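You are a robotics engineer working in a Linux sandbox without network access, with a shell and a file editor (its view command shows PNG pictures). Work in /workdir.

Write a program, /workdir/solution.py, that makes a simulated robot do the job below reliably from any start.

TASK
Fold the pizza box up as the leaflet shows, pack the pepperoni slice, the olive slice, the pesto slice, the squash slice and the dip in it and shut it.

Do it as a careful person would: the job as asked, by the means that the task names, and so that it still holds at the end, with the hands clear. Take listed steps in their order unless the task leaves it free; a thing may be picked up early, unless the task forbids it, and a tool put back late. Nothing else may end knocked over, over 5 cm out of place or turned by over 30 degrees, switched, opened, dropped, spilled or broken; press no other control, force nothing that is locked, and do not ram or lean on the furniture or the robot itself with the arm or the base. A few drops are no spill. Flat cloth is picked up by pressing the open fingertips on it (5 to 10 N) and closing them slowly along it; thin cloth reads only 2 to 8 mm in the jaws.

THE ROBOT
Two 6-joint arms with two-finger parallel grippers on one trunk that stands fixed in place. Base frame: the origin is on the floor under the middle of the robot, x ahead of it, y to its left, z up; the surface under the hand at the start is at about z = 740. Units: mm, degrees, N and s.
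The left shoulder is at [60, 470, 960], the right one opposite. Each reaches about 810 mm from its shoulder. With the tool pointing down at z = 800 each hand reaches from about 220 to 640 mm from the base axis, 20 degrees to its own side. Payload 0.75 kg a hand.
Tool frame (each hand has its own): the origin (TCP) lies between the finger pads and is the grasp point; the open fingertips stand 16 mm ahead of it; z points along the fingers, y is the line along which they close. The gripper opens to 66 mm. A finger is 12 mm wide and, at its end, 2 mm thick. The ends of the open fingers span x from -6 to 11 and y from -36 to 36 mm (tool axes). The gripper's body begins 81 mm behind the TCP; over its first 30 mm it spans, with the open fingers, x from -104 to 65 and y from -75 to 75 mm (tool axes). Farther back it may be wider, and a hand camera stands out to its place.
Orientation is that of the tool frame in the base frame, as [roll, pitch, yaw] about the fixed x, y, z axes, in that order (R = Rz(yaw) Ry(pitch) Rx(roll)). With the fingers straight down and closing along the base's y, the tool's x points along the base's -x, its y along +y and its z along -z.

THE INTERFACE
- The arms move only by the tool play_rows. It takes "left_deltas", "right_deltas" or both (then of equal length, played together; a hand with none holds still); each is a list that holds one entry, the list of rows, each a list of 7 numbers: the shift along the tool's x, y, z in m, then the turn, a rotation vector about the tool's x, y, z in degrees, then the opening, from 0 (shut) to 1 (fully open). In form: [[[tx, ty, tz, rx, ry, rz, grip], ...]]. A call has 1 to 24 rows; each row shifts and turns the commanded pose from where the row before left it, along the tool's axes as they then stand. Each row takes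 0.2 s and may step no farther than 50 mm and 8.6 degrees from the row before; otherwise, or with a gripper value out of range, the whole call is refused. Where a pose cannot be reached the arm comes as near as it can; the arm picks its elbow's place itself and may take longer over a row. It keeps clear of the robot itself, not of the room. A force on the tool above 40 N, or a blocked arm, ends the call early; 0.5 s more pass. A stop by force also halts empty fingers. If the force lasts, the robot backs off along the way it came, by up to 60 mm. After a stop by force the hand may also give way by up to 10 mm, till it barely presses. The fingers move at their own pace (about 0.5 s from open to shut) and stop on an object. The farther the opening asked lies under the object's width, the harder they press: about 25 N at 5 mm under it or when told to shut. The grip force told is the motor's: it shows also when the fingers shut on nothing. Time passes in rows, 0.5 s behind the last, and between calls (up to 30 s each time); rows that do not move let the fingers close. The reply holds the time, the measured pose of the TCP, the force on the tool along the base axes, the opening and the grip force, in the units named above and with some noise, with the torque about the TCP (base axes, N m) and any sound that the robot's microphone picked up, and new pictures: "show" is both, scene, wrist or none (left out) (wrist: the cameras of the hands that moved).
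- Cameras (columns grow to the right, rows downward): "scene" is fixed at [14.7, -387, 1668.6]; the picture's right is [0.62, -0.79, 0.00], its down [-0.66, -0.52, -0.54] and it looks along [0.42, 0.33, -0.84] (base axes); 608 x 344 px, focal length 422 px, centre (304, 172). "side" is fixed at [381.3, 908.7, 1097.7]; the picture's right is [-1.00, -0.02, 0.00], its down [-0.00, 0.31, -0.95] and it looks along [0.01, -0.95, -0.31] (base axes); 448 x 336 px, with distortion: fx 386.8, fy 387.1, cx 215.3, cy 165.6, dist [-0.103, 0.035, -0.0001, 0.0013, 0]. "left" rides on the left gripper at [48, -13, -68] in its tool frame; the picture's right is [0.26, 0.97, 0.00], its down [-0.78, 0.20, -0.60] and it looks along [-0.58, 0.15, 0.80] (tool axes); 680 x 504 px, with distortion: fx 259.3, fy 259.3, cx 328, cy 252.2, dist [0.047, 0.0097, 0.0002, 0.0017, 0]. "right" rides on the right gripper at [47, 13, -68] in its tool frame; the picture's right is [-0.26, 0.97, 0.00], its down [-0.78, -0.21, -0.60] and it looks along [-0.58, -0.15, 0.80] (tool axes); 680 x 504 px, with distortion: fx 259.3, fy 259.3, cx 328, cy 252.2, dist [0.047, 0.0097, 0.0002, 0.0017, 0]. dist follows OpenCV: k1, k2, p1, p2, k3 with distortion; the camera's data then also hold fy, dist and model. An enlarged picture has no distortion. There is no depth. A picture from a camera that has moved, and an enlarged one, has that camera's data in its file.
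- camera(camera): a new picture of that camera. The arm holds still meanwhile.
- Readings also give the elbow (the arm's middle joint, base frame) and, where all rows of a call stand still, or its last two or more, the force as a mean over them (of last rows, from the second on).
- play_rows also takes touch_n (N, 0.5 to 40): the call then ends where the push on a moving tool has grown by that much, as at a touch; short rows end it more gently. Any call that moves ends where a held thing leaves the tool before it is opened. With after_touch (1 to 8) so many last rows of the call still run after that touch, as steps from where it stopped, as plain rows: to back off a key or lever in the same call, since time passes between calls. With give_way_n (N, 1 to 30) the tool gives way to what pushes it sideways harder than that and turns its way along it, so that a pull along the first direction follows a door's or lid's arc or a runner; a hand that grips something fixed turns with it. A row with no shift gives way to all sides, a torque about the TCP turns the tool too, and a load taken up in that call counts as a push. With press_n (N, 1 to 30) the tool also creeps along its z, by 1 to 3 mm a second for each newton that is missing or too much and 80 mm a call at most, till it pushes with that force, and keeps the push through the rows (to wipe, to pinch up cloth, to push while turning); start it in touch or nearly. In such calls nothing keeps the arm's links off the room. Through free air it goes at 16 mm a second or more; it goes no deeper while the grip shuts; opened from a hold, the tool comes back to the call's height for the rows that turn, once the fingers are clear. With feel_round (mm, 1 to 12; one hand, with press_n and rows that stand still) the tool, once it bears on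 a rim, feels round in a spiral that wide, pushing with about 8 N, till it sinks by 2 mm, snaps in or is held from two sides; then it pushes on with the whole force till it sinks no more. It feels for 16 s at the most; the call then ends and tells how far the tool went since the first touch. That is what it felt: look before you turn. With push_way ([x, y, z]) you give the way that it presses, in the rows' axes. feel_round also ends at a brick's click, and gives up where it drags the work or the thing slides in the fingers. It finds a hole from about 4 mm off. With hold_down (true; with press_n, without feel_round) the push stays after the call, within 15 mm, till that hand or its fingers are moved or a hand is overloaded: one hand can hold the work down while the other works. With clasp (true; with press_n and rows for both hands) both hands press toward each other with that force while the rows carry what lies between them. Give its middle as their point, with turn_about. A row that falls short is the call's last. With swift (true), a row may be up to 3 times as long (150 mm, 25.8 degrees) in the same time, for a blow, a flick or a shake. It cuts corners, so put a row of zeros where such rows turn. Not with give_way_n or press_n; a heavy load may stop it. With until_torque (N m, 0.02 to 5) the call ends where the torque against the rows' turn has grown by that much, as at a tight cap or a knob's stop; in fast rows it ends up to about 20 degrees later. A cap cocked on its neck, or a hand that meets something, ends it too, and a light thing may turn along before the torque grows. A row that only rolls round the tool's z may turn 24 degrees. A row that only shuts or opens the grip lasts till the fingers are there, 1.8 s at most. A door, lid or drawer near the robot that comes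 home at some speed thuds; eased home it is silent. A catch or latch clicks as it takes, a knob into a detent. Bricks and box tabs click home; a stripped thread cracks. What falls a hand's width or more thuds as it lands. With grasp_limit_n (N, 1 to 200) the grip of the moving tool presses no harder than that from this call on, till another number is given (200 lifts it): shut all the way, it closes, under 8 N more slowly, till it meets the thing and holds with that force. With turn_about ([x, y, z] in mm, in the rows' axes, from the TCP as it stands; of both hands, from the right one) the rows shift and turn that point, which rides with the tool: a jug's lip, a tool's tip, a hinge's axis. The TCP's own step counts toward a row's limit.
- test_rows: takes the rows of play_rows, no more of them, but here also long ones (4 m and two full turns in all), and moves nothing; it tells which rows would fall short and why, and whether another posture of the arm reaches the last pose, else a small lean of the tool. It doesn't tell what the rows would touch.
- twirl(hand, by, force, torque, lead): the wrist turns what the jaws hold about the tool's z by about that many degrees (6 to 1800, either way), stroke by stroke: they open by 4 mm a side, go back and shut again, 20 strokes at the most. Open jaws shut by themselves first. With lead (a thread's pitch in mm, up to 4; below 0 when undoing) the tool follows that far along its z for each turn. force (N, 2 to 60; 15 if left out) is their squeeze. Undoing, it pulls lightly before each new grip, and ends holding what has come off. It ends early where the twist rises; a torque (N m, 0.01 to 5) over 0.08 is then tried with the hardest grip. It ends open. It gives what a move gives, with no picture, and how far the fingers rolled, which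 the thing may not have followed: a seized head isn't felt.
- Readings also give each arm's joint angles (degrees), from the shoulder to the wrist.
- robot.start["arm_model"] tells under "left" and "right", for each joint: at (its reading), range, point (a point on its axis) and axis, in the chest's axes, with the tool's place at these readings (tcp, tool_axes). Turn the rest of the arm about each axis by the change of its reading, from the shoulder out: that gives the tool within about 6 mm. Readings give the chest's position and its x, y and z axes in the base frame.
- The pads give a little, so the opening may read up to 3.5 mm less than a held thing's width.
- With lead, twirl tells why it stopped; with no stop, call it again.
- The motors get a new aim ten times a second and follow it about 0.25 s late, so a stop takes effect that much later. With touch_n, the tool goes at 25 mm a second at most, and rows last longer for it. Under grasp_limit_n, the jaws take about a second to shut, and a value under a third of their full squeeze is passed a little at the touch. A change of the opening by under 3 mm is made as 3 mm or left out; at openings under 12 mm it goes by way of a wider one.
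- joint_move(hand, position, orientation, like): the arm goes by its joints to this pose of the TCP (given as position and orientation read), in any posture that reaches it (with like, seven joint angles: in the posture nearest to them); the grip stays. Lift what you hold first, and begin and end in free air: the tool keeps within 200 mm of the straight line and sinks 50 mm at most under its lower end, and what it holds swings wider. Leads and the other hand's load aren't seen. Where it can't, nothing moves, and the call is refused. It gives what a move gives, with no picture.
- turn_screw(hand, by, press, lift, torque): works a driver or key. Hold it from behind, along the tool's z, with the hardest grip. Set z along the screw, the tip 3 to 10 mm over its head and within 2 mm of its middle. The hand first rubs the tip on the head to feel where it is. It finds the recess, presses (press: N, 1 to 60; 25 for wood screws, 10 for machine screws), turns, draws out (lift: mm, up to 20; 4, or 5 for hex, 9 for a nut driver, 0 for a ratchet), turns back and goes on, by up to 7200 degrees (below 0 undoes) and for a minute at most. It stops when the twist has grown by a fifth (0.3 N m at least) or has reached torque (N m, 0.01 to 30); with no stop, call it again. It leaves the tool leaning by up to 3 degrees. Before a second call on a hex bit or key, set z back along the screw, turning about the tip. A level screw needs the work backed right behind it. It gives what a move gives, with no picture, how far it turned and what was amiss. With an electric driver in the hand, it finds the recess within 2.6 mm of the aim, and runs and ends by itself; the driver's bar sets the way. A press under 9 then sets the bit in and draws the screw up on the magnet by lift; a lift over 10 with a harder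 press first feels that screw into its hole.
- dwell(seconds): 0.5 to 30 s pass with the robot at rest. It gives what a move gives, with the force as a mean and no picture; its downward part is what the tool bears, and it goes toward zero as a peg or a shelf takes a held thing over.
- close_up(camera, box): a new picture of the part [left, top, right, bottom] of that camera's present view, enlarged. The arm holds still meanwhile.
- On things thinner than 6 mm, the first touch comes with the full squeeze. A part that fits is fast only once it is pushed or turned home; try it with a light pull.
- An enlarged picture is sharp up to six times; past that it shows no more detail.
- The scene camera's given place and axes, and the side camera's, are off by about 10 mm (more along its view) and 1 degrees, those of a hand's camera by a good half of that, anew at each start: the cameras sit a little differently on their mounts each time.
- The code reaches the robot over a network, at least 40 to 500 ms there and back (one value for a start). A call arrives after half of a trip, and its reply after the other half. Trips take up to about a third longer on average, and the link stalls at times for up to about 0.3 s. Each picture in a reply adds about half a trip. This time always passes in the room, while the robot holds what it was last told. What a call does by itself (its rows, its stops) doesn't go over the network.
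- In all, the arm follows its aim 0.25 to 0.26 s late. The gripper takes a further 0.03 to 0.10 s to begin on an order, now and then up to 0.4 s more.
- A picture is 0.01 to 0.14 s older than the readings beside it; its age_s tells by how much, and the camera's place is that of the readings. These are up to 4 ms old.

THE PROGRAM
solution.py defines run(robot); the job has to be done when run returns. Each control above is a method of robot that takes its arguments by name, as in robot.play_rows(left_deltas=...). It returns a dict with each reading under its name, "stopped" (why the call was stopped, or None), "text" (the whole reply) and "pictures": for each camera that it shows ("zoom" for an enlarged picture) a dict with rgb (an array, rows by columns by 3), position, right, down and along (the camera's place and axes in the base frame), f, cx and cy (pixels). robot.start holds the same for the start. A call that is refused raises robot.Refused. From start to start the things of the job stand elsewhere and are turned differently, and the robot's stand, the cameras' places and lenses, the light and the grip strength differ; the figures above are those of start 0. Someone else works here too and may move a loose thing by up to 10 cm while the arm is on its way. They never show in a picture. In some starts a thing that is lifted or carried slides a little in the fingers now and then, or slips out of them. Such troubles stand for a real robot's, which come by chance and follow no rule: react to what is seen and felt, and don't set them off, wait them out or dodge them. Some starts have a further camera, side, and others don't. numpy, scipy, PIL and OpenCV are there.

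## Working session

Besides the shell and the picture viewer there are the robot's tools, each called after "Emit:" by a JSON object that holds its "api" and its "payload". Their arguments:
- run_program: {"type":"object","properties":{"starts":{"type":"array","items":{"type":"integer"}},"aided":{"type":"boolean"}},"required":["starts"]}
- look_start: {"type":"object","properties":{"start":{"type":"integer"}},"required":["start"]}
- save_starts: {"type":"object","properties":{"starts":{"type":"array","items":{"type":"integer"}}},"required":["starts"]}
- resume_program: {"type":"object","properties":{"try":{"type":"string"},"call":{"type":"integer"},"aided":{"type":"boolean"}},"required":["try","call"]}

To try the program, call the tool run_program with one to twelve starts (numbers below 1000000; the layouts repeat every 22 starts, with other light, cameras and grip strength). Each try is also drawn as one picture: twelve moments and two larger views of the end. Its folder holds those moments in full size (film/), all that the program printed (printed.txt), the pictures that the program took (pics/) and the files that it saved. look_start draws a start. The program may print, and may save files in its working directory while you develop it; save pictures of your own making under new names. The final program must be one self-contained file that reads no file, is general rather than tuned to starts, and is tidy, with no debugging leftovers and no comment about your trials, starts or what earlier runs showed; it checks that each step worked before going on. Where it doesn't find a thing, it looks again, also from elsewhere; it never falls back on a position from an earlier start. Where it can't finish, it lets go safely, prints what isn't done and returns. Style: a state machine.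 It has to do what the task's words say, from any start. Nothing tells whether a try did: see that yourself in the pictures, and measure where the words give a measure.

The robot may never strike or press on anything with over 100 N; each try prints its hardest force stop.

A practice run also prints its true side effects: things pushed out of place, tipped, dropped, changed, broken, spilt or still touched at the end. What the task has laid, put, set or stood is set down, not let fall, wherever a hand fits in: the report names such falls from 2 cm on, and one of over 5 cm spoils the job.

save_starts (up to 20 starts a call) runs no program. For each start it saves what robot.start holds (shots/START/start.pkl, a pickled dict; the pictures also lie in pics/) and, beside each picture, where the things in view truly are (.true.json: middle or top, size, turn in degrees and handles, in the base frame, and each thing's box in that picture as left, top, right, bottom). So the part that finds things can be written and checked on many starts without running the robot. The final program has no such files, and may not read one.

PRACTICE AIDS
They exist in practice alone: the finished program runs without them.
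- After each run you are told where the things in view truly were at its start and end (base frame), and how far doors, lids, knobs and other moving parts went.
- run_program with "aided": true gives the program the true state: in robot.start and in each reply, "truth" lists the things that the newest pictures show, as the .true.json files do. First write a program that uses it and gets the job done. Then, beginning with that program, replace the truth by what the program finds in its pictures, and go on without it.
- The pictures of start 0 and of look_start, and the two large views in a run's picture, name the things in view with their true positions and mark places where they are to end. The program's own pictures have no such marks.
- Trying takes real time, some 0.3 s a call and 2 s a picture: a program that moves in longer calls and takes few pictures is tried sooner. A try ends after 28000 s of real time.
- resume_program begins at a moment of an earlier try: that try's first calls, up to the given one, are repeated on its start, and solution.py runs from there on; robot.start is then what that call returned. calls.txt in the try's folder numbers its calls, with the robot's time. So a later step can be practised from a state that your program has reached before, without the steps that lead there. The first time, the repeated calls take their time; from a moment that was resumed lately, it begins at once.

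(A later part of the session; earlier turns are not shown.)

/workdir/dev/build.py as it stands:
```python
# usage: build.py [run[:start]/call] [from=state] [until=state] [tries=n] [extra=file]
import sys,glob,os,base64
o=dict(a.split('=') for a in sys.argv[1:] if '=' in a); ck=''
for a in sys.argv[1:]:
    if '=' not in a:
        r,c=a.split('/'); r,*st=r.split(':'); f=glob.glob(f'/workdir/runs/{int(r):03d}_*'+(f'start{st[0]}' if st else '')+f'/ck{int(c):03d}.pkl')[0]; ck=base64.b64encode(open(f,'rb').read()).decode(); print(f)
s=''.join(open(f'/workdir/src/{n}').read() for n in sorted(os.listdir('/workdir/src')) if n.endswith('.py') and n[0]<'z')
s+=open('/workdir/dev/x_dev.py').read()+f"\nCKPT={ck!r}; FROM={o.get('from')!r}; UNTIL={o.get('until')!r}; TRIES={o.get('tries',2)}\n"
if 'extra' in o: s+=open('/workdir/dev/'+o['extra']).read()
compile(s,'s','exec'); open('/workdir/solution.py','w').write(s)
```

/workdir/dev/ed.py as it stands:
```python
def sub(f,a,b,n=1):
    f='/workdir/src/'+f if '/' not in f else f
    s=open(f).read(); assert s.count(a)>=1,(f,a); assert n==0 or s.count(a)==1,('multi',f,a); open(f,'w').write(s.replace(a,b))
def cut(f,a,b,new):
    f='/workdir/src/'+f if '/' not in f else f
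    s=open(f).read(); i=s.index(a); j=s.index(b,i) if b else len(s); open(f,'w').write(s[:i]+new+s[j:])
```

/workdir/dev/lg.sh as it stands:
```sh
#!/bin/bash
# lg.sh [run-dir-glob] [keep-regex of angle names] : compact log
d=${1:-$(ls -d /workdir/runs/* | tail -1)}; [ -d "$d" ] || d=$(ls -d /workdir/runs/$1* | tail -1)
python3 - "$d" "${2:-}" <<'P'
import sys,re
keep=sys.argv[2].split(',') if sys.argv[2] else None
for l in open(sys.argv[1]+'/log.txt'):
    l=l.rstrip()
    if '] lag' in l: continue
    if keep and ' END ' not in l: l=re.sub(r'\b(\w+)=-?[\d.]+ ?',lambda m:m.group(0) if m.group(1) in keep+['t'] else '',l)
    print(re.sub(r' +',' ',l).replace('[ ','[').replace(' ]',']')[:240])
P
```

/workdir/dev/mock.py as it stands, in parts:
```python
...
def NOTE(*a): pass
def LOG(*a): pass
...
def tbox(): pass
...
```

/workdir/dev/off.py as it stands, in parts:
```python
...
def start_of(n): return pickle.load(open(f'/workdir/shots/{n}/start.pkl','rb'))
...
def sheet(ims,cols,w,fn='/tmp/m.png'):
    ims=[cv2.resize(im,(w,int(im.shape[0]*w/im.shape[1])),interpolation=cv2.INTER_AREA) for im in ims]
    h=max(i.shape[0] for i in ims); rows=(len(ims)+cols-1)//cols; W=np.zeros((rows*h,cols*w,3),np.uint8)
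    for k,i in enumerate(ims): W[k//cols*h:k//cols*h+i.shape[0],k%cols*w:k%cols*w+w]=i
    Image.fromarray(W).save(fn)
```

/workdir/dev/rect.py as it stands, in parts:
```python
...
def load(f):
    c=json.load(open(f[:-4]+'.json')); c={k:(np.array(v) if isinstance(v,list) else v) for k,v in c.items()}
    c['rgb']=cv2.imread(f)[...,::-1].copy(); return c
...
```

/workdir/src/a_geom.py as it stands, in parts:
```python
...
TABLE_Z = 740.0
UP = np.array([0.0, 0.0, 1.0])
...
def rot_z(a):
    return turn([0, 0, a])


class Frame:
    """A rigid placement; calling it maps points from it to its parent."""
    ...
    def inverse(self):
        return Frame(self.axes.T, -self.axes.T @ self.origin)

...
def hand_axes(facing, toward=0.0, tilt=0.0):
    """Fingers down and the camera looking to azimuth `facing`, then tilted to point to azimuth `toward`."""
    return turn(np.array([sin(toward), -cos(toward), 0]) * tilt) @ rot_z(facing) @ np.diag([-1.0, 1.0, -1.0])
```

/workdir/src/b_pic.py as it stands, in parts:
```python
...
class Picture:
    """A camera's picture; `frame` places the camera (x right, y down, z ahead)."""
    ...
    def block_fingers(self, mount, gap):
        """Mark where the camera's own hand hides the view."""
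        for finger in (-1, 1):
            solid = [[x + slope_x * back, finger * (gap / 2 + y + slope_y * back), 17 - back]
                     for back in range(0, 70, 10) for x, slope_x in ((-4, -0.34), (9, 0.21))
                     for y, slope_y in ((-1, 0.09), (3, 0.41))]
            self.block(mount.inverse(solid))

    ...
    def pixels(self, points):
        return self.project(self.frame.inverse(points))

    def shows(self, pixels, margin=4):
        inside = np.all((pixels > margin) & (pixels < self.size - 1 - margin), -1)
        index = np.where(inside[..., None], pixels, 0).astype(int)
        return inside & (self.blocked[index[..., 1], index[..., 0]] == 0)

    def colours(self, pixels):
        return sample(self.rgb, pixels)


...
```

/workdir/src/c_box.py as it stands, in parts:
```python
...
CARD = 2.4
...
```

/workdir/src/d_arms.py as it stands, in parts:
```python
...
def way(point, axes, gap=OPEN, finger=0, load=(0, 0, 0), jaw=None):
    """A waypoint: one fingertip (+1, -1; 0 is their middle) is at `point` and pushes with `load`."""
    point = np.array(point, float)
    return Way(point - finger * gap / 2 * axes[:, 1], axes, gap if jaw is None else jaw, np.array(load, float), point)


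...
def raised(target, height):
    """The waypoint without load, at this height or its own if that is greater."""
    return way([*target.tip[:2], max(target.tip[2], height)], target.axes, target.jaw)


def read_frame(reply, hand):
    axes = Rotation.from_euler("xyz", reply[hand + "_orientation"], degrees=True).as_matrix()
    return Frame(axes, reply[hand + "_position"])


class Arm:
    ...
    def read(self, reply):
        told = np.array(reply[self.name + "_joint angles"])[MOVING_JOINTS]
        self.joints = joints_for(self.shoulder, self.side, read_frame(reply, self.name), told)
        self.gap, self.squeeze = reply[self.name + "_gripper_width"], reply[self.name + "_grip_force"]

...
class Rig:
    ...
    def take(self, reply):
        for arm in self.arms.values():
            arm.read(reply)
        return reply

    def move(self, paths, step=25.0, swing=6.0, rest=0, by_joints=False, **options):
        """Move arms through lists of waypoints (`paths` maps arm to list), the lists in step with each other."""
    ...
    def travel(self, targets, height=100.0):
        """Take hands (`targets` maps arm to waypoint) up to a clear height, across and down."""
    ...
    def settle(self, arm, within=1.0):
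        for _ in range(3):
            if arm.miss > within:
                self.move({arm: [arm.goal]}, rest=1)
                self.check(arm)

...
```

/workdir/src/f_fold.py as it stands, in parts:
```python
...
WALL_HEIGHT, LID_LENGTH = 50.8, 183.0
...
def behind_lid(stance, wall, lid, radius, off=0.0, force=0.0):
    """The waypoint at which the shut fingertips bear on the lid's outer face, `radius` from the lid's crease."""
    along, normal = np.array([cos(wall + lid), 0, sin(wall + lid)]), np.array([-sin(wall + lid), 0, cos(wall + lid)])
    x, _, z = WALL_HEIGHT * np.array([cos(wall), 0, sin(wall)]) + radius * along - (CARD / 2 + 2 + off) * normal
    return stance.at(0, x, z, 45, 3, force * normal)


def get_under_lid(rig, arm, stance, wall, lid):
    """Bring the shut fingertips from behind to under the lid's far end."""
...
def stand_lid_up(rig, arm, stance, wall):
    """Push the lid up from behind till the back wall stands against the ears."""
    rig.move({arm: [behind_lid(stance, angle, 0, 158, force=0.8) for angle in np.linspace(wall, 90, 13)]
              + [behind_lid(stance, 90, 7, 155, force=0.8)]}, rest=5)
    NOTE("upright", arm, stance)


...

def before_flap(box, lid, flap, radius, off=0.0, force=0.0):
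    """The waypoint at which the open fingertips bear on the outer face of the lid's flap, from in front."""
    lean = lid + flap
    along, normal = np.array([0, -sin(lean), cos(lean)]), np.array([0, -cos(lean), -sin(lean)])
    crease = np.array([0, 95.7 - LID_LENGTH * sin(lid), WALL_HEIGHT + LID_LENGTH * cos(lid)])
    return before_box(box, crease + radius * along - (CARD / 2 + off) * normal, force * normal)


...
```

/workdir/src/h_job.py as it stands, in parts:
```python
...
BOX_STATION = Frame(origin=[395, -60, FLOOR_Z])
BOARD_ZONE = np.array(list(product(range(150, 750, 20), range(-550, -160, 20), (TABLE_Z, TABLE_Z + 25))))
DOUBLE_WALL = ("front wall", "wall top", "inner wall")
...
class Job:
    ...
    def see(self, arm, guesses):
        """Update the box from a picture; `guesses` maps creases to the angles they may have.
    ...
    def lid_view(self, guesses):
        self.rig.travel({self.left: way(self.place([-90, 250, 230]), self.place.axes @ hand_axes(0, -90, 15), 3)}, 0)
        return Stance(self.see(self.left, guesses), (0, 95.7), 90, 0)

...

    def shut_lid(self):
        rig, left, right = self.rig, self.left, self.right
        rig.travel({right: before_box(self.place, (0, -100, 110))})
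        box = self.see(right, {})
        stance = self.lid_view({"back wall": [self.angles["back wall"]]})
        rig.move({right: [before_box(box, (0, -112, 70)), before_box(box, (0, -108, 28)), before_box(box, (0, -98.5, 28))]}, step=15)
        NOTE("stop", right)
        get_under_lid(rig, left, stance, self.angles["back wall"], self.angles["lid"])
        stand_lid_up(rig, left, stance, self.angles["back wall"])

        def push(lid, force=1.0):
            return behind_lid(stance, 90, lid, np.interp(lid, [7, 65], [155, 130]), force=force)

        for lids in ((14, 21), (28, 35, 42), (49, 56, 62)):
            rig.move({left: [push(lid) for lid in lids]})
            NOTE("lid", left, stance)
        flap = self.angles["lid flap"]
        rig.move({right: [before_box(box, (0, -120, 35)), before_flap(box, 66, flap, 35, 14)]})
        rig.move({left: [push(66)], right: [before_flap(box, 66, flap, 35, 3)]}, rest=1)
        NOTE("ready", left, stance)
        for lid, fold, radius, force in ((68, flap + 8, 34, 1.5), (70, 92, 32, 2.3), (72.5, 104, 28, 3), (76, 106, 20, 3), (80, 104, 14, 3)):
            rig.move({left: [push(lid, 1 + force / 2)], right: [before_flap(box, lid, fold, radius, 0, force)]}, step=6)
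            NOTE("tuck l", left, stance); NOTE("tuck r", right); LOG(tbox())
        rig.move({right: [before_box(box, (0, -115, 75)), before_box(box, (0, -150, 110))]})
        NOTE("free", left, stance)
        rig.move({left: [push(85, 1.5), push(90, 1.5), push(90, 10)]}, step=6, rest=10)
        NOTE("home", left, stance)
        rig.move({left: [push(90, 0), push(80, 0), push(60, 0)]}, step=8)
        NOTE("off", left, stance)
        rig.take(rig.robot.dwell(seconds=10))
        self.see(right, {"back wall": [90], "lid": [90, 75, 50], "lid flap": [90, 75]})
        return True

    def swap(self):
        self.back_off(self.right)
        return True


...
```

```bash
cd /workdir; python3 -c "
import json
for t in json.load(open('shots/8/pics/000_scene.true.json'))['things']:
    if 'lid' in t['name'] or 'back wall' in t['name'] or 'leaflet' in t['name'] or 'board' in t['name']: print(t)
"; dev/lg.sh 049 lf,bw,lid | tail -32; cat runs/049_start8/printed.txt; ls pics | head -30
```

```text
{'name': 'pizza box back wall', 'centre': [350.0, 170.0, 741.0], 'moves': 'turns', 'axis': [1.0, 0.05, 0.0], 'pivot': [351.0, 144.0, 741.0], 'now': -0.0, 'shut_open': [90.0, 0.0], 'box': [270, 206, 338, 237]}
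[528] see l 239 241 [394.6 -74.8] -1.1 lf=73 bw=27 lid=0 | T ([398.0, -78.0], -1.0, 0) lf=74.8 bw=28.3 
[529] END back wall True lf=74.8 fbe=88.1 nbe=89.5 lid=10.5 bw=28.3 fg=90.7 ng=83.8 fs=89.3 ns=89.3 wt=91.2 fw=89.4 iw=88 ffe=89.6 nfe=89.6 ([398.0, -78.0], -1.0, 0)
[529] STATE shut t=1192
[531] see r 40 40 [395.8 -74.8] -1.2 lf=73 bw=27 lid=0 | T ([398.0, -78.0], -1.0, 0) lf=74.8 lid=-1 
[533] see l 232 235 [394.8 -75.] -1.0 lf=74 bw=27 lid=0 | T ([398.0, -78.0], -1.0, 0) lf=74.8 
[534] stop [395.1 -177.3 766.5] miss [1.4 -0.6 0.2] gap 66.0 0.1 F [-6. -4. 6.] | lf=74.8 
[536] under o [199. -5.5 73.3] i [195.8 -5.5 76.6] miss [0.8 -5.5 0.1] gap 4.6 0.0 F [-8. 3. 5.] | lf=74.8 lid=-0.9 
[537] upright o [-14.8 1.9 205.2] i [-18. 1.9 208.4] miss [-0.7 1.9 1.8] gap 4.6 0.1 F [-10. 8. -0.] | lf=74.7 lid=7.5 
[538] lid o [-48.4 5.5 190.2] i [-51.7 5.5 193.5] miss [0.3 5.5 0.8] gap 4.6 0.0 F [-10. 10. 2.] | lf=74.7 lid=11.9 
[539] lid o [-88.4 2.9 155.5] i [-91.7 2.9 158.8] miss [1.2 2.9 0.2] gap 4.6 0.3 F [-10. 12. 2.] | lf=74.7 lid=39.2 
[540] lid o [-110.9 0.1 111.6] i [-114.1 0.1 114.8] miss [2. 0.1 -2.] gap 4.6 0.0 F [-9. 12. 4.] | lf=74.7 lid=61.7 
[542] ready o [-114.9 0.5 104.6] i [-118. 0.5 107.8] miss [1. 0.5 -0.4] gap 4.4 0.1 F [-9. 11. 4.] | lf=74.7 lid=65.1 
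[543] tuck l o [-116.1 1.3 99.] i [-119.4 1.2 102.3] miss [1.6 1.3 -1.8] gap 4.6 0.1 F [-11. 12. 4.] | lf=83.6 lid=67.9 
[543] tuck r [393.7 -169. 829.3] miss [-0.1 1.5 0.4] gap 66.0 0.0 F [-6. -5. 3.] | lf=83.6 lid=67.9 
[543] ([402.0, -75.0], -1.0, 0)
[544] tuck l o [-118.2 3.1 93.1] i [-121.5 3. 96.4] miss [1.2 3. -3.5] gap 4.6 0.2 F [-9. 12. 4.] | lf=88.2 lid=71.8 
[544] tuck r [391.5 -161.1 822.1] miss [-2.4 4.6 0.4] gap 66.0 0.0 F [-7. -6. 4.] | lf=88.2 lid=71.8 
[544] ([401.0, -70.0], 0.0, 0)
[545] tuck l o [-119.3 3.2 86.5] i [-122.5 3.1 89.7] miss [2.1 3.1 -4.8] gap 4.6 0.1 F [-9. 12. 4.] | lf=87.6 lid=75.3 
[545] tuck r [390.1 -153.3 818.1] miss [-3.9 6.8 1.7] gap 66.0 0.0 F [-8. -5. 4.] | lf=87.6 lid=75.3 
[545] ([401.0, -62.0], 0.0, 0)
[546] tuck l o [-122.5 1.3 84.8] i [-125.5 1.3 87.9] miss [1.4 1.3 1.] gap 4.4 0.0 F [-9. 13. 9.] | lf=84.9 lid=76.1 
[546] tuck r [392.1 -153.6 818.3] miss [-1.9 7.2 4.8] gap 66.0 0.0 F [1. -2. 4.] | lf=84.9 lid=76.1 
[546] ([402.0, -62.0], 0.0, 0)
[547] tuck l o [-125.8 -3.5 83.9] i [-128.7 -3.5 86.9] miss [0.2 -3.5 8.9] gap 4.1 0.0 F [-10. 14. 11.] | lf=84.3 lid=76.2 
[547] tuck r [392.7 -160.5 808.9] miss [-1.3 2.6 2.] gap 66.0 0.0 F [-0. -5. 6.] | lf=84.3 lid=76.2 
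[547] ([406.0, -66.0], -1.0, 0)
[548] free o [-126.2 -4. 82.7] i [-129. -4. 85.7] miss [-0.1 -4. 7.7] gap 4.1 0.0 F [-8. 13. 10.] | lf=82.1 lid=76.7 
[549] home o [-126.7 -2.7 51.3] i [-128. -2.8 52.7] miss [2.6 -2.8 -2.] gap 1.9 0.1 F [6. -8. 12.] | lf=-32.4 lid=92.8 
[550] off o [-112.7 2.1 117.8] i [-115.2 2. 120.4] miss [-1.1 2. -0.6] gap 3.6 0.0 F [12. -14. -7.] | lf=-7.6 lid=68.8 
[552] see r 27 29 [404. -73.9] -0.6 lf=90 bw=90 lid=90 | T ([407.0, -73.0], -1.0, 0) lf=-7.6 lid=66.3 
[552] END shut True lf=-7.6 fbe=88.1 nbe=89.5 lid=66.3 bw=28.3 fg=90.3 ng=87.4 fs=89.3 ns=89.3 wt=91.1 fw=89.4 iw=88 ffe=89.6 nfe=89.6 ([407.0, -73.0], -1.0, 0)
calls 552 lf=-7.6 fbe=88.1 nbe=89.5 lid=66.3 bw=28.3 fg=90.3 ng=87.4 fs=89.3 ns=89.3 wt=91.1 fw=89.4 iw=88 ffe=89.6 nfe=89.6
```

View /workdir/runs/049_start8/film.png

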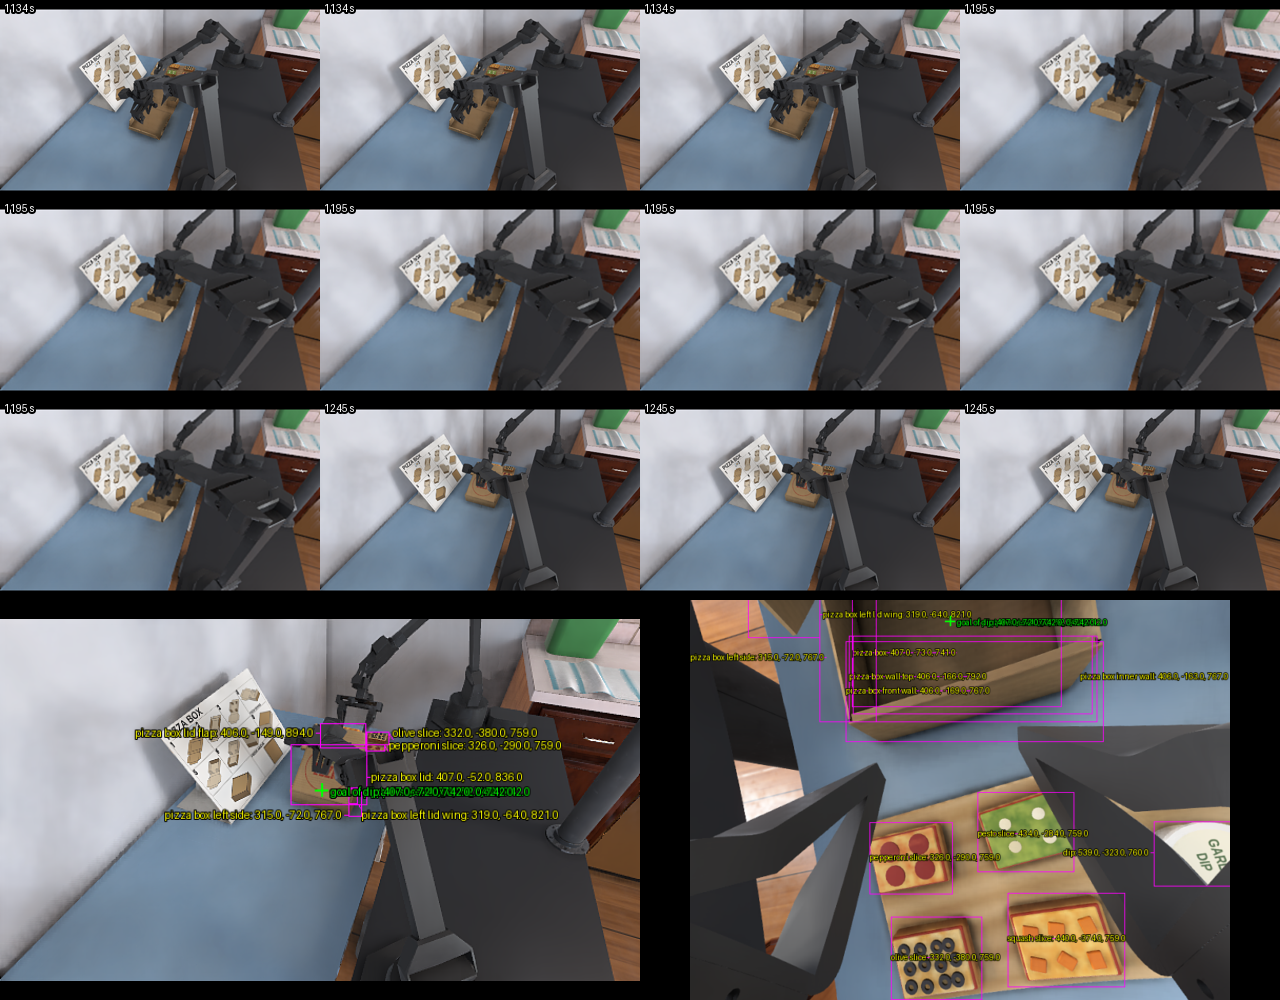

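```bash
cd /workdir/dev; cat > /tmp/e.py <<'E'
import sys; sys.path.insert(0,'/workdir/dev')
from ed import *
cut('f_fold.py','def before_flap(',None,'''def on_front_wall(box, lean, height=0.0, force=0.0, v=-92.7):
    """The waypoint at which the open fingertips stand on the front wall, the hand leaning to the front."""
    axes = box.axes @ hand_axes(-90, 90, lean)
    return way(box([0, v, WALL_HEIGHT + CARD / 2 + height]) + 5 * axes[:, 0], axes, load=-force * UP)


''')
cut('h_job.py','    def shut_lid(self):','    def swap(self):','''    def shut_lid(self):
        rig, left, right = self.rig, self.left, self.right
        rig.travel({right: on_front_wall(self.place, 38, 50)})
        box = self.see(right, {})
        stance = self.lid_view({"back wall": [self.angles["back wall"]]})
        rig.move({right: [on_front_wall(box, 38, 8)]}, rest=1)
        rig.settle(right)
        rig.move({right: [on_front_wall(box, 38), on_front_wall(box, 38, force=10)]}, step=4)
        NOTE("anchor", right); LOG(tbox())
        get_under_lid(rig, left, stance, self.angles["back wall"], self.angles["lid"])
        stand_lid_up(rig, left, stance, self.angles["back wall"])

        def push(lid, force=1.0):
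            return behind_lid(stance, 90, lid, np.interp(lid, [7, 65], [155, 130]), force=force)

        rig.move({left: [push(lid) for lid in (14, 21, 28, 35, 42, 49, 56, 62, 66)]})
        NOTE("lid", left, stance); LOG(tbox())
        for lid, lean in ((66, 30), (66, 22), (67, 14), (72, 14), (76, 14), (80, 14)):
            rig.move({left: [push(lid, 1.5)], right: [on_front_wall(box, lean, force=10)]}, step=6, swing=4)
            NOTE("tuck l", left, stance); NOTE("tuck r", right); LOG(tbox())
        rig.move({right: [on_front_wall(box, 25, force=10), on_front_wall(box, 25), on_front_wall(box, 38, 15, v=-110), on_front_wall(box, 38, 60, v=-130)]})
        NOTE("free", left, stance)
        rig.move({left: [push(85, 1.5), push(90, 1.5), push(90, 8)]}, step=6, rest=10)
        NOTE("home", left, stance); LOG(tbox())
        rig.move({left: [push(90, 0), push(85, 0)]}, step=8)
        NOTE("off", left, stance)
        rig.move({left: [raised(left.goal, TABLE_Z + 180)]}, step=15)
        NOTE("off", left, stance)
        rig.take(rig.robot.dwell(seconds=20))
        NOTE("off", left, stance)
        self.lid_view({"back wall": [90], "lid": [90, 75, 50], "lid flap": [90, 75]})
        return True

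''')
sub('h_job.py','range(-550, -160, 20)','range(-550, -200, 20)')
E
python3 /tmp/e.py; ST="shut" python3 mock.py 0 0 2>&1 | tail -3; cat mock_x.py; python3 build.py 49/529
```

```text
    off [50. 43. 60. 38. 46. 31.] reach 552 hands 138
    off [50. 43. 60. 38. 46. 31.] reach 552 hands 138
shut            True miss=0 reachr=474 q6=125 q5=35 xmin=249 xmax=508 zmin=67 hands=42 rows=126 reachl=552
def NOTE(tag,arm,st=None):
    if cur in os.environ.get('ST','').split(','):
        o=job.left if arm is job.right else job.right
        q=o.tcp.inverse(arm.tcp(BOXP)); d=np.linalg.norm(np.maximum(0,np.maximum([-104,-75,-150]-q,q-[65,75,-81])),axis=1).min()
        print('   ',tag,arm.wanted.round(),'reach %.0f hands %.0f'%(norm(arm.tcp([0,0,-WRIST_TO_TCP])-arm.shoulder),d))
/workdir/runs/049_start8/ck529.pkl
```

Emit:
{"api": "resume_program", "payload": {"try": "049_start8", "call": 529, "aided": true}}

```text
start 8: the program ran to its end; ended at 1258 s after 23 calls; force stops 0; side effects: none; picture: runs/050_start8/film.png
truly, at the start (base frame, mm): pizza box middle [355.0, 49.0, 741.0], turned 3.0 degrees; pepperoni slice middle [326.0, -290.0, 759.0], turned -89.0 degrees; pizza box inside top [355.0, 50.0, 742.0], turned 3.0 degrees; olive slice middle [332.0, -380.0, 759.0], turned -88.0 degrees; pesto slice middle [434.0, -284.0, 759.0], turned -84.0 degrees; squash slice middle [440.0, -374.0, 759.0], turned -88.0 degrees; dip middle [539.0, -323.0, 760.0], turned -87.0 degrees; pizza box left front ear middle [245.0, -78.0, 741.0], turned to -0.0 degrees (shut 90.0, open 0.0); pizza box front wall middle [361.0, -72.0, 741.0], turned to -0.0 degrees (shut 90.0, open 0.0); pizza box left side middle [239.0, 44.0, 741.0], turned to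 0.0 degrees (shut 90.0, open 0.0); pizza box wall top middle [362.0, -100.0, 741.0], turned to -0.0 degrees (shut 90.0, open 0.0); pizza box inner wall middle [363.0, -128.0, 741.0], turned to -0.0 degrees (shut 90.0, open 0.0); pizza box right front ear middle [477.0, -68.0, 741.0], turned to -0.0 degrees (shut 90.0, open 0.0); pizza box right side middle [472.0, 54.0, 741.0], turned to 0.0 degrees (shut 90.0, open 0.0); pizza box left back ear middle [234.0, 164.0, 741.0], turned to 0.0 degrees (shut 90.0, open 0.0); pizza box back wall middle [350.0, 170.0, 741.0], turned to -0.0 degrees (shut 90.0, open 0.0)
truly, at the end (base frame, mm): pizza box middle [398.0, -75.0, 741.0], turned -1.0 degrees; pepperoni slice middle [326.0, -290.0, 759.0], turned -89.0 degrees; pizza box inside top [398.0, -73.0, 742.0], turned -1.0 degrees; olive slice middle [332.0, -380.0, 759.0], turned -88.0 degrees; pesto slice middle [434.0, -284.0, 759.0], turned -84.0 degrees; squash slice middle [440.0, -374.0, 759.0], turned -88.0 degrees; dip middle [539.0, -323.0, 760.0], turned -87.0 degrees; pizza box wall top middle [396.0, -168.0, 792.0], turned to 91.1 degrees (shut 90.0, open 0.0); pizza box front wall middle [396.0, -170.0, 767.0], turned to 89.4 degrees (shut 90.0, open 0.0); pizza box inner wall middle [396.0, -164.0, 767.0], turned to 88.1 degrees (shut 90.0, open 0.0); pizza box lid flap middle [396.0, -161.0, 764.0], turned to 87.9 degrees (shut 90.0, open 0.0); pizza box lid middle [398.0, -70.0, 789.0], turned to 92.2 degrees (shut 90.0, open 0.0); serving board middle [434.0, -329.0, 745.0], turned -87.0 degrees; pizza box left lid wing middle [310.0, -71.0, 768.0], turned to 88.0 degrees (shut 90.0, open 0.0); pizza box right lid wing middle [485.0, -75.0, 768.0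], turned to 90.6 degrees (shut 90.0, open 0.0); pizza box left side middle [307.0, -73.0, 767.0], turned to 89.4 degrees (shut 90.0, open 0.0)
truly, parts that move: pizza box left front ear turns from 90 (shut) to 0 (open) degrees: -0 at the start, -0 to 90.8 on the way, 89.6 at the end; pizza box front wall turns from 90 (shut) to 0 (open) degrees: -0 at the start, -0 to 90.5 on the way, 89.4 at the end; pizza box left side turns from 90 (shut) to 0 (open) degrees: 0 at the start, 0 to 89.4 on the way, 89.4 at the end; pizza box wall top turns from 90 (shut) to 0 (open) degrees: -0 at the start, -0 to 91.2 on the way, 91.1 at the end; pizza box inner wall turns from 90 (shut) to 0 (open) degrees: -0 at the start, -0 to 88.1 on the way, 88.1 at the end; pizza box right front ear turns from 90 (shut) to 0 (open) degrees: -0 at the start, -0 to 90.9 on the way, 89.6 at the end; pizza box right side turns from 90 (shut) to 0 (open) degrees: 0 at the start, 0 to 89.3 on the way, 89.3 at the end; pizza box left back ear turns from 90 (shut) to 0 (open) degrees: 0 at the start, 0 to 89.5 on the way, 89.5 at the end
calls 552 wt=91.1 fw=89.4 ns=89.4 fs=89.3 nbe=89.5 fbe=88.1 lf=87.9 ng=88 bw=28.3 lid=92.2 fg=90.6 iw=88.1 ffe=89.6 nfe=89.6
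```

```bash
cd /workdir; dev/lg.sh "" lf,bw,lid,ng,fg
```

```text
[529] STATE shut t=1192
[531] see r 86 88 [395.5 -78.2] -1.1 ng=85 fg=92 lf=73 bw=27 lid=0 | T ([398.0, -78.0], -1.0, 0) lf=74.8 ng=83.8 lid=-1 
[533] see l 252 261 [394.5 -74.9] -1.0 ng=84 fg=93 lf=74 bw=27 lid=1 | T ([398.0, -78.0], -1.0, 0) lf=74.8 ng=83.8 
[535] anchor [393.6 -168.5 794.5] miss [-0.2 -1.5 -2.] gap 66.0 0.2 F [4. 0. 13.] | lf=74.8 
[535] ([398.0, -78.0], -1.0, 0)
[537] under o [197.2 -2.7 74.4] i [194. -2.7 77.7] miss [-1. -2.7 1.3] gap 4.6 0.2 F [-7. 3. 5.] | lf=74.8 ng=83.8 lid=-0.9 fg=90.7 
[538] upright o [-17.1 6.6 202.6] i [-20.4 6.6 205.9] miss [-3. 6.6 -0.8] gap 4.6 0.1 F [-10. 9. 0.] | lf=74.8 ng=83.8 lid=7.7 fg=90.7 
[539] lid o [-116.3 8. 104.3] i [-119.4 8. 107.4] miss [-0.4 8. -0.8] gap 4.4 0.0 F [-9. 11. 4.] | lf=74.8 ng=87.5 lid=65.1 fg=90.7 
[539] ([398.0, -78.0], -1.0, 0)
[540] tuck l o [-117.1 8. 104.] i [-120.2 8. 107.1] miss [-1.2 8. -1.] gap 4.4 0.0 F [-6. 8. 5.] | lf=75 ng=87.5 lid=65.3 fg=90.7 
[540] tuck r [392.9 -170.5 793.3] miss [-0.9 -3.8 -2.6] gap 66.0 0.1 F [-1. -3. 1.] | lf=75 ng=87.5 lid=65.3 fg=90.7 
[540] ([398.0, -79.0], -1.0, 0)
[541] tuck l o [-117.2 7.8 103.9] i [-120.4 7.9 107.2] miss [-1.4 7.9 -1.] gap 4.6 0.0 F [-7. 9. 5.] | lf=81.2 ng=87.5 lid=65.3 fg=90.7 
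[541] tuck r [392.3 -172.1 792.5] miss [-1.5 -5.7 -2.8] gap 66.0 0.0 F [-8. -7. 4.] | lf=81.2 ng=87.5 lid=65.3 fg=90.7 
[541] ([398.0, -79.0], -1.0, 0)
[542] tuck l o [-117.6 7.6 102.3] i [-120.8 7.6 105.6] miss [-0.8 7.6 -0.6] gap 4.6 0.0 F [-10. 13. 4.] | lf=92.2 ng=87.5 lid=66 fg=90.6 
[542] tuck r [392.9 -171.1 792.6] miss [-0.9 -5. -2.1] gap 65.5 0.1 F [-9. -9. 13.] | lf=92.2 ng=87.5 lid=66 fg=90.6 
[542] ([398.0, -79.0], -1.0, 0)
[543] tuck l o [-122. 7.6 92.] i [-125.1 7.6 95.2] miss [-0.9 7.6 -0.4] gap 4.4 0.1 F [-9. 12. 5.] | lf=96.5 ng=87.6 lid=71.1 fg=90.6 
[543] tuck r [393. -171.1 792.7] miss [-0.8 -4.9 -2.] gap 65.3 0.0 F [-9. -9. 13.] | lf=96.5 ng=87.6 lid=71.1 fg=90.6 
[543] ([398.0, -79.0], -1.0, 0)
[544] tuck l o [-124.6 7.3 82.1] i [-127.7 7.3 85.3] miss [-0.7 7.3 -1.7] gap 4.4 0.1 F [-10. 12. 5.] | lf=98.7 ng=87.7 lid=76 fg=90.6 
[544] tuck r [393.8 -170.9 792.7] miss [-0. -4.7 -2.] gap 66.0 0.1 F [-6. -7. 11.] | lf=98.7 ng=87.7 lid=76 fg=90.6 
[544] ([398.0, -79.0], -1.0, 0)
[545] tuck l o [-126.2 6.7 72.3] i [-129.4 6.7 75.6] miss [-0.3 6.7 -2.6] gap 4.6 0.1 F [-10. 12. 6.] | lf=96 ng=87.8 lid=81.3 fg=90.6 
[545] tuck r [394. -170.9 792.7] miss [0.2 -4.7 -2.] gap 65.6 0.1 F [-5. -6. 11.] | lf=96 ng=87.8 lid=81.3 fg=90.6 
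[545] ([398.0, -79.0], -1.0, 0)
[546] free o [-126.5 6.5 72.2] i [-129.8 6.5 75.5] miss [-0.7 6.5 -2.7] gap 4.6 0.1 F [-5. 6. 4.] | lf=93.8 ng=87.8 lid=82.3 fg=90.6 
[547] home o [-128.2 6.7 47.1] i [-130.1 6.7 48.9] miss [0.9 6.7 -6.] gap 2.6 0.1 F [-3. 4. 10.] | lf=87.9 ng=88 lid=92.3 fg=90.6 
[547] ([398.0, -75.0], -1.0, 0)
[548] off o [-130.5 4.2 65.8] i [-133.1 4.2 68.4] miss [-2.6 4.2 1.8] gap 3.7 0.0 F [12. -14. -8.] | lf=87.9 ng=88 lid=92.2 fg=90.6 
[549] off o [-126.5 6.2 177.2] i [-129.1 6.2 179.9] miss [1.4 6.6 0.6] gap 3.7 0.0 F [1. -2. -7.] | lf=87.9 ng=88 lid=92.2 
[550] off o [-128.2 5.8 186.3] i [-130.8 5.8 189.] miss [-0.2 6.2 9.7] gap 3.7 0.1 F [4. -5. -3.] | lf=87.9 ng=88 lid=92.2 
[552] see l 277 290 [395.1 -71.5] -1.2 ng=81 fg=90 lf=90 bw=87 lid=91 | T ([398.0, -75.0], -1.0, 0) lf=87.9 ng=88 lid=92.2 fg=90.6 
[552] END shut True wt=91.1 fw=89.4 ns=89.4 fs=89.3 nbe=89.5 fbe=88.1 lf=87.9 ng=88 bw=28.3 lid=92.2 fg=90.6 iw=88.1 ffe=89.6 nfe=89.6 ([398.0, -75.0], -1.0, 0)
```

```bash
cd /workdir; python3 -c "
from PIL import Image
a=Image.open('runs/050_start8/film.png'); print(a.size); a.crop((0,600,1280,1000)).save('/tmp/m.png')"
```

```text
(1280, 1000)
```

View /tmp/m.png

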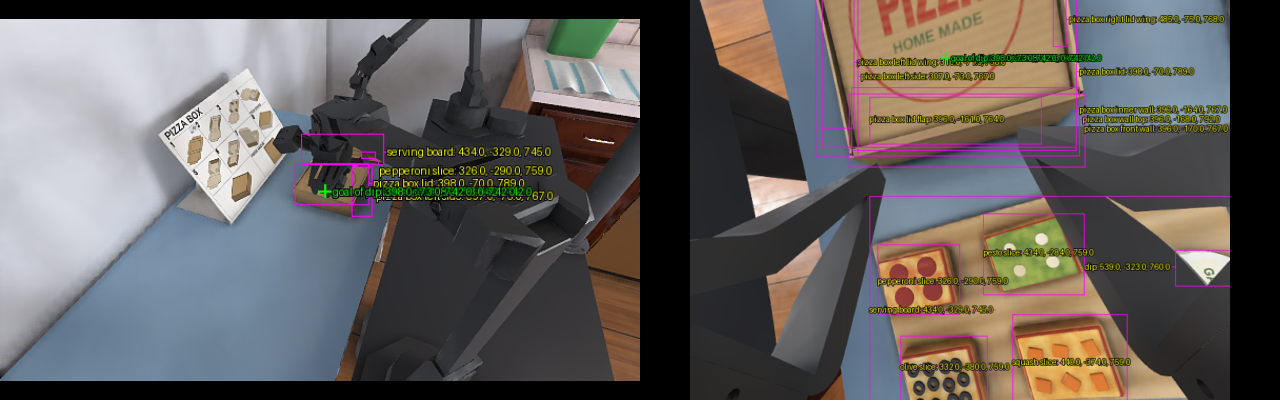

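```bash
cd /workdir/dev; cat > /tmp/a.py <<'E'
exec(open('off.py').read())
ims=[]
for n in (0,1,2,3,5,7,10,13,16,18,20,21):
    s=start_of(n); p=Picture(s['pictures']['right'])
    T={t['name']:t for t in json.load(open(f'/workdir/shots/{n}/pics/000_right.true.json'))['things']}
    c=T.get('pesto slice',T.get('squash slice'))['centre']
    xs,ys=np.arange(200,680,1.0),np.arange(-150,-490,-1.0)
    g=np.stack(np.broadcast_arrays(xs[None],ys[:,None],768.0),-1)
    ims.append(p.colours(p.pixels(g)).clip(0,255).astype(np.uint8))
sheet(ims,3,480)
for n in range(22):
    T={}
    for cam in('scene','right','side'):
        try: T.update({t['name']:t for t in json.load(open(f'/workdir/shots/{n}/pics/000_{cam}.true.json'))['things']})
        except: pass
    print(n,[(k[:3],int(t['centre'][0]),int(t['centre'][1]),int(t['yaw'])) for k,t in T.items() if 'slice' in k or k in('dip','serving board')], T['pepperoni slice']['size'] if 'pepperoni slice' in T else '')
E
python3 /tmp/a.py
```

```text
0 [('pep', 360, -287, -95), ('oli', 356, -377, -94), ('pes', 468, -291, -90), ('squ', 464, -381, -94), ('dip', 568, -341, -93), ('ser', 463, -336, -93)] [52.0, 70.0, 18.0]
1 [('pep', 282, -276, -97), ('oli', 275, -365, -95), ('pes', 389, -284, -92), ('squ', 382, -374, -96), ('dip', 488, -337, -94)] [52.0, 70.0, 18.0]
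2 [('pep', 354, -247, -102), ('oli', 339, -336, -101), ('pes', 461, -265, -97), ('squ', 446, -354, -101), ('dip', 554, -326, -100)] [52.0, 70.0, 18.0]
3 [('pep', 337, -290, -86), ('oli', 347, -379, -85), ('pes', 445, -279, -81), ('squ', 454, -368, -85), ('dip', 551, -313, -84), ('ser', 446, -324, -84)] [52.0, 70.0, 18.0]
4 [('pep', 371, -273, -99), ('oli', 360, -362, -98), ('pes', 478, -286, -94), ('squ', 467, -375, -98), ('dip', 574, -343, -97), ('ser', 470, -330, -97)] [52.0, 70.0, 18.0]
5 [('pep', 353, -253, -100), ('oli', 340, -342, -99), ('pes', 460, -268, -95), ('squ', 447, -357, -99), ('dip', 555, -326, -98), ('ser', 451, -312, -98)] [52.0, 70.0, 18.0]
6 [('pep', 312, -312, -89), ('oli', 317, -402, -88), ('pes', 419, -306, -84), ('squ', 425, -396, -88), ('dip', 524, -345, -87), ('ser', 419, -351, -87)] [52.0, 70.0, 18.0]
7 [('pep', 303, -269, -96), ('oli', 297, -359, -95), ('pes', 411, -276, -91), ('squ', 404, -366, -95), ('dip', 509, -328, -94), ('ser', 405, -321, -94)] [52.0, 70.0, 18.0]
8 [('pep', 326, -290, -89), ('oli', 332, -380, -88), ('pes', 434, -284, -84), ('squ', 440, -374, -88), ('dip', 539, -323, -87)] [52.0, 70.0, 18.0]
9 [('pep', 276, -283, -88), ('oli', 284, -373, -86), ('pes', 384, -274, -83), ('squ', 391, -364, -87), ('dip', 489, -311, -85), ('ser', 385, -319, -85)] [52.0, 70.0, 18.0]
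10 [('pep', 275, -267, -90), ('oli', 278, -357, -89), ('pes', 382, -263, -85), ('squ', 386, -353, -89), ('dip', 486, -304, -88)] [52.0, 70.0, 18.0]
11 [('pep', 299, -259, -93), ('oli', 297, -349, -92), ('pes', 407, -261, -88), ('squ', 405, -351, -93), ('dip', 508, -308, -91), ('ser', 403, -306, -91)] [52.0, 70.0, 18.0]
12 [('pep', 290, -301, -97), ('oli', 283, -390, -96), ('pes', 397, -309, -92), ('squ', 390, -399, -96), ('dip', 495, -362, -95), ('ser', 391, -354, -95)] [52.0, 70.0, 18.0]
13 [('pep', 334, -261, -103), ('oli', 318, -350, -101), ('pes', 441, -281, -98), ('squ', 424, -369, -102), ('dip', 533, -343, -100), ('ser', 429, -324, -100)] [52.0, 70.0, 18.0]
14 [('pep', 344, -254, -100), ('oli', 332, -343, -99), ('pes', 451, -268, -95), ('squ', 439, -357, -99), ('dip', 546, -327, -98), ('ser', 442, -312, -98)] [52.0, 70.0, 18.0]
15 [('pep', 393, -254, -106), ('oli', 371, -342, -105), ('pes', 498, -280, -101), ('squ', 476, -368, -105), ('dip', 586, -348, -104), ('ser', 484, -323, -104)] [52.0, 70.0, 18.0]
16 [('pep', 307, -258, -98), ('oli', 298, -347, -96), ('pes', 414, -268, -93), ('squ', 406, -358, -97), ('dip', 512, -322, -95)] [52.0, 70.0, 18.0]
17 [('pep', 331, -249, -101), ('oli', 317, -338, -100), ('pes', 438, -266, -96), ('squ', 424, -355, -100), ('dip', 531, -327, -99), ('ser', 428, -310, -99)] [52.0, 70.0, 18.0]
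18 [('pep', 326, -257, -94), ('oli', 324, -347, -92), ('pes', 434, -260, -89), ('squ', 432, -350, -93), ('dip', 535, -307, -91)] [52.0, 70.0, 18.0]
19 [('pep', 280, -272, -87), ('oli', 288, -362, -86), ('pes', 388, -263, -82), ('squ', 395, -353, -86), ('dip', 493, -299, -85), ('ser', 388, -308, -85)] [52.0, 70.0, 18.0]
20 [('pep', 294, -280, -95), ('oli', 290, -370, -94), ('pes', 402, -285, -90), ('squ', 397, -375, -94), ('dip', 501, -334, -93), ('ser', 397, -330, -93)] [52.0, 70.0, 18.0]
21 [('pep', 283, -259, -92), ('oli', 284, -349, -90), ('pes', 391, -258, -87), ('squ', 392, -348, -91), ('dip', 493, -302, -89), ('ser', 388, -303, -89)] [52.0, 70.0, 18.0]
```

View /tmp/m.png

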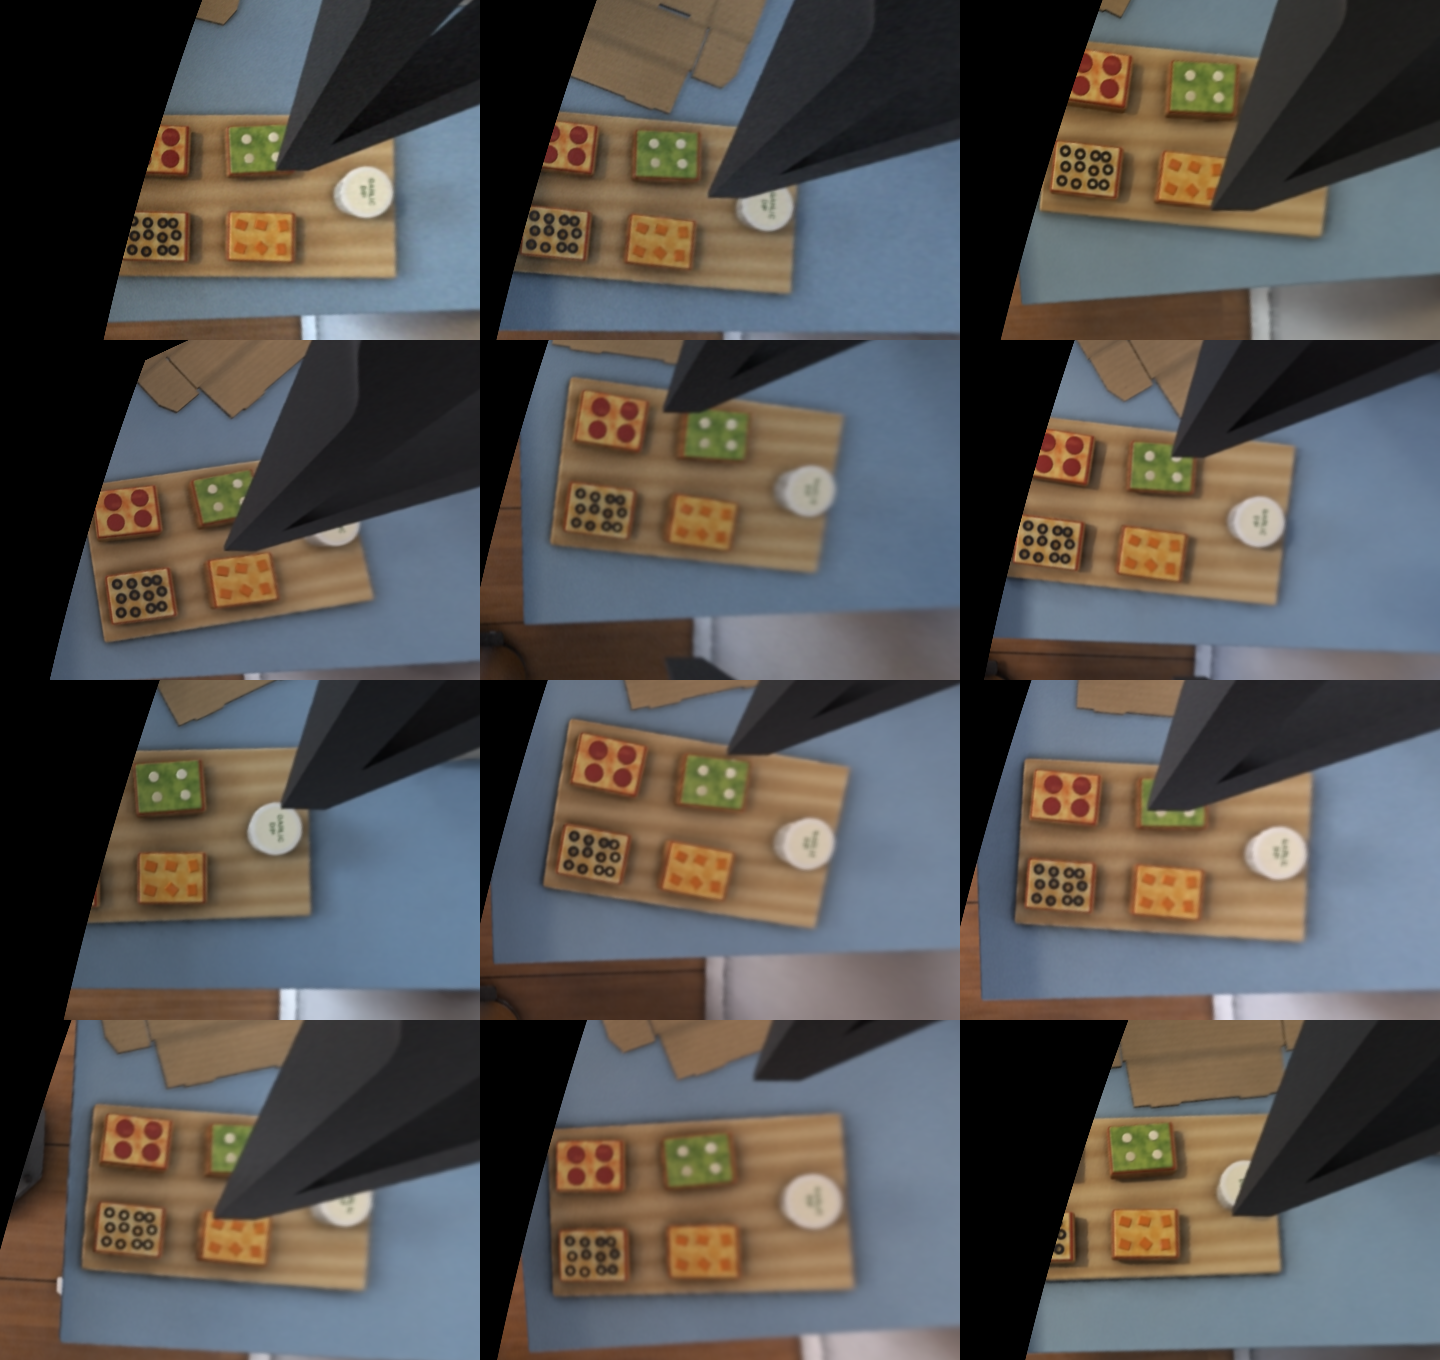

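```bash
cd /workdir/dev; cat > /tmp/a.py <<'E'
exec(open('off.py').read())
names=['pepperoni slice','olive slice','pesto slice','squash slice','dip']
def patch(p,c,yaw,z,half=(50,40),cell=.5):
    xs,ys=np.arange(-half[0],half[0]+.01,cell),np.arange(half[1],-half[1]-.01,-cell)
    g=Frame(rot_z(yaw),[c[0],c[1],z])(np.stack(np.broadcast_arrays(xs[None],ys[:,None],0.),-1))
    px=p.pixels(g); return p.colours(px),p.shows(px)
# reference: start 13 by eye (rectified picture: x=200+col, y=-150-row)
ref={'pepperoni slice':(200+609-480,-150-(764-680),-13),'olive slice':(200+594-480,-150-(853-680),-11),'pesto slice':(200+712-480,-150-(781-680),-8),'squash slice':(200+697-480,-150-(871-680),-12),'dip':(200+807-480,-150-(843-680),-10)}
out=[];cols={}
P={}
for n in range(22):
    s=start_of(n); p=Picture(s['pictures']['right']); 
    m=read_frame(s,'right').inverse@p.frame; p.block_fingers(m,66); P[n]=p
for k in names:
    r,_=patch(P[13],ref[k][:2],ref[k][2],768); acc=[]
    for it in range(2):
      acc=[]
      for n in range(22):
        T={}
        for cam in('scene','right'): T.update({t['name']:t for t in json.load(open(f'/workdir/shots/{n}/pics/000_{cam}.true.json'))['things']})
        t=T[k]; best=(-1,)
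        for dy in range(-8,9,1):
            big,sh=patch(P[n],t['centre'],t['yaw']+90+dy,768,(90,80))
            sc=cv2.matchTemplate(big,r[20:-20,20:-20].astype(np.float32),cv2.TM_CCOEFF_NORMED); _,v,_,(x,y)=cv2.minMaxLoc(sc)
            if v>best[0] and x>=20 and y>=20: best=(v,big[y-20:y-20+r.shape[0],x-20:x-20+r.shape[1]],sh[y-20:y-20+r.shape[0],x-20:x-20+r.shape[1]])
        if best[0]>.75 and best[1].shape==r.shape and best[2].mean()>.97: acc.append(best[1])
      r=np.mean(acc,0)
    print(k,len(acc)); out.append(r); cols[k]=acc
pickle.dump((out,cols),open('/tmp/foodmean.pkl','wb'))
ims=[]
for r in out:
    im=cv2.resize(r.clip(0,255).astype(np.uint8),None,fx=2.4,fy=2.4,interpolation=cv2.INTER_CUBIC)
    for x in range(-50,51,10): cv2.line(im,(int((x+50.25)*4.8),0),(int((x+50.25)*4.8),8 if x else 400),(255,255,255),1)
    for y in range(-40,41,10): cv2.line(im,(0,int((y+40.25)*4.8)),(8 if y else 500,int((y+40.25)*4.8)),(255,255,255),1)
    ims.append(im)
sheet(ims,3,482)
E
python3 /tmp/a.py
```

```text
pepperoni slice 4
olive slice 11
pesto slice 4
squash slice 18
dip 9
```

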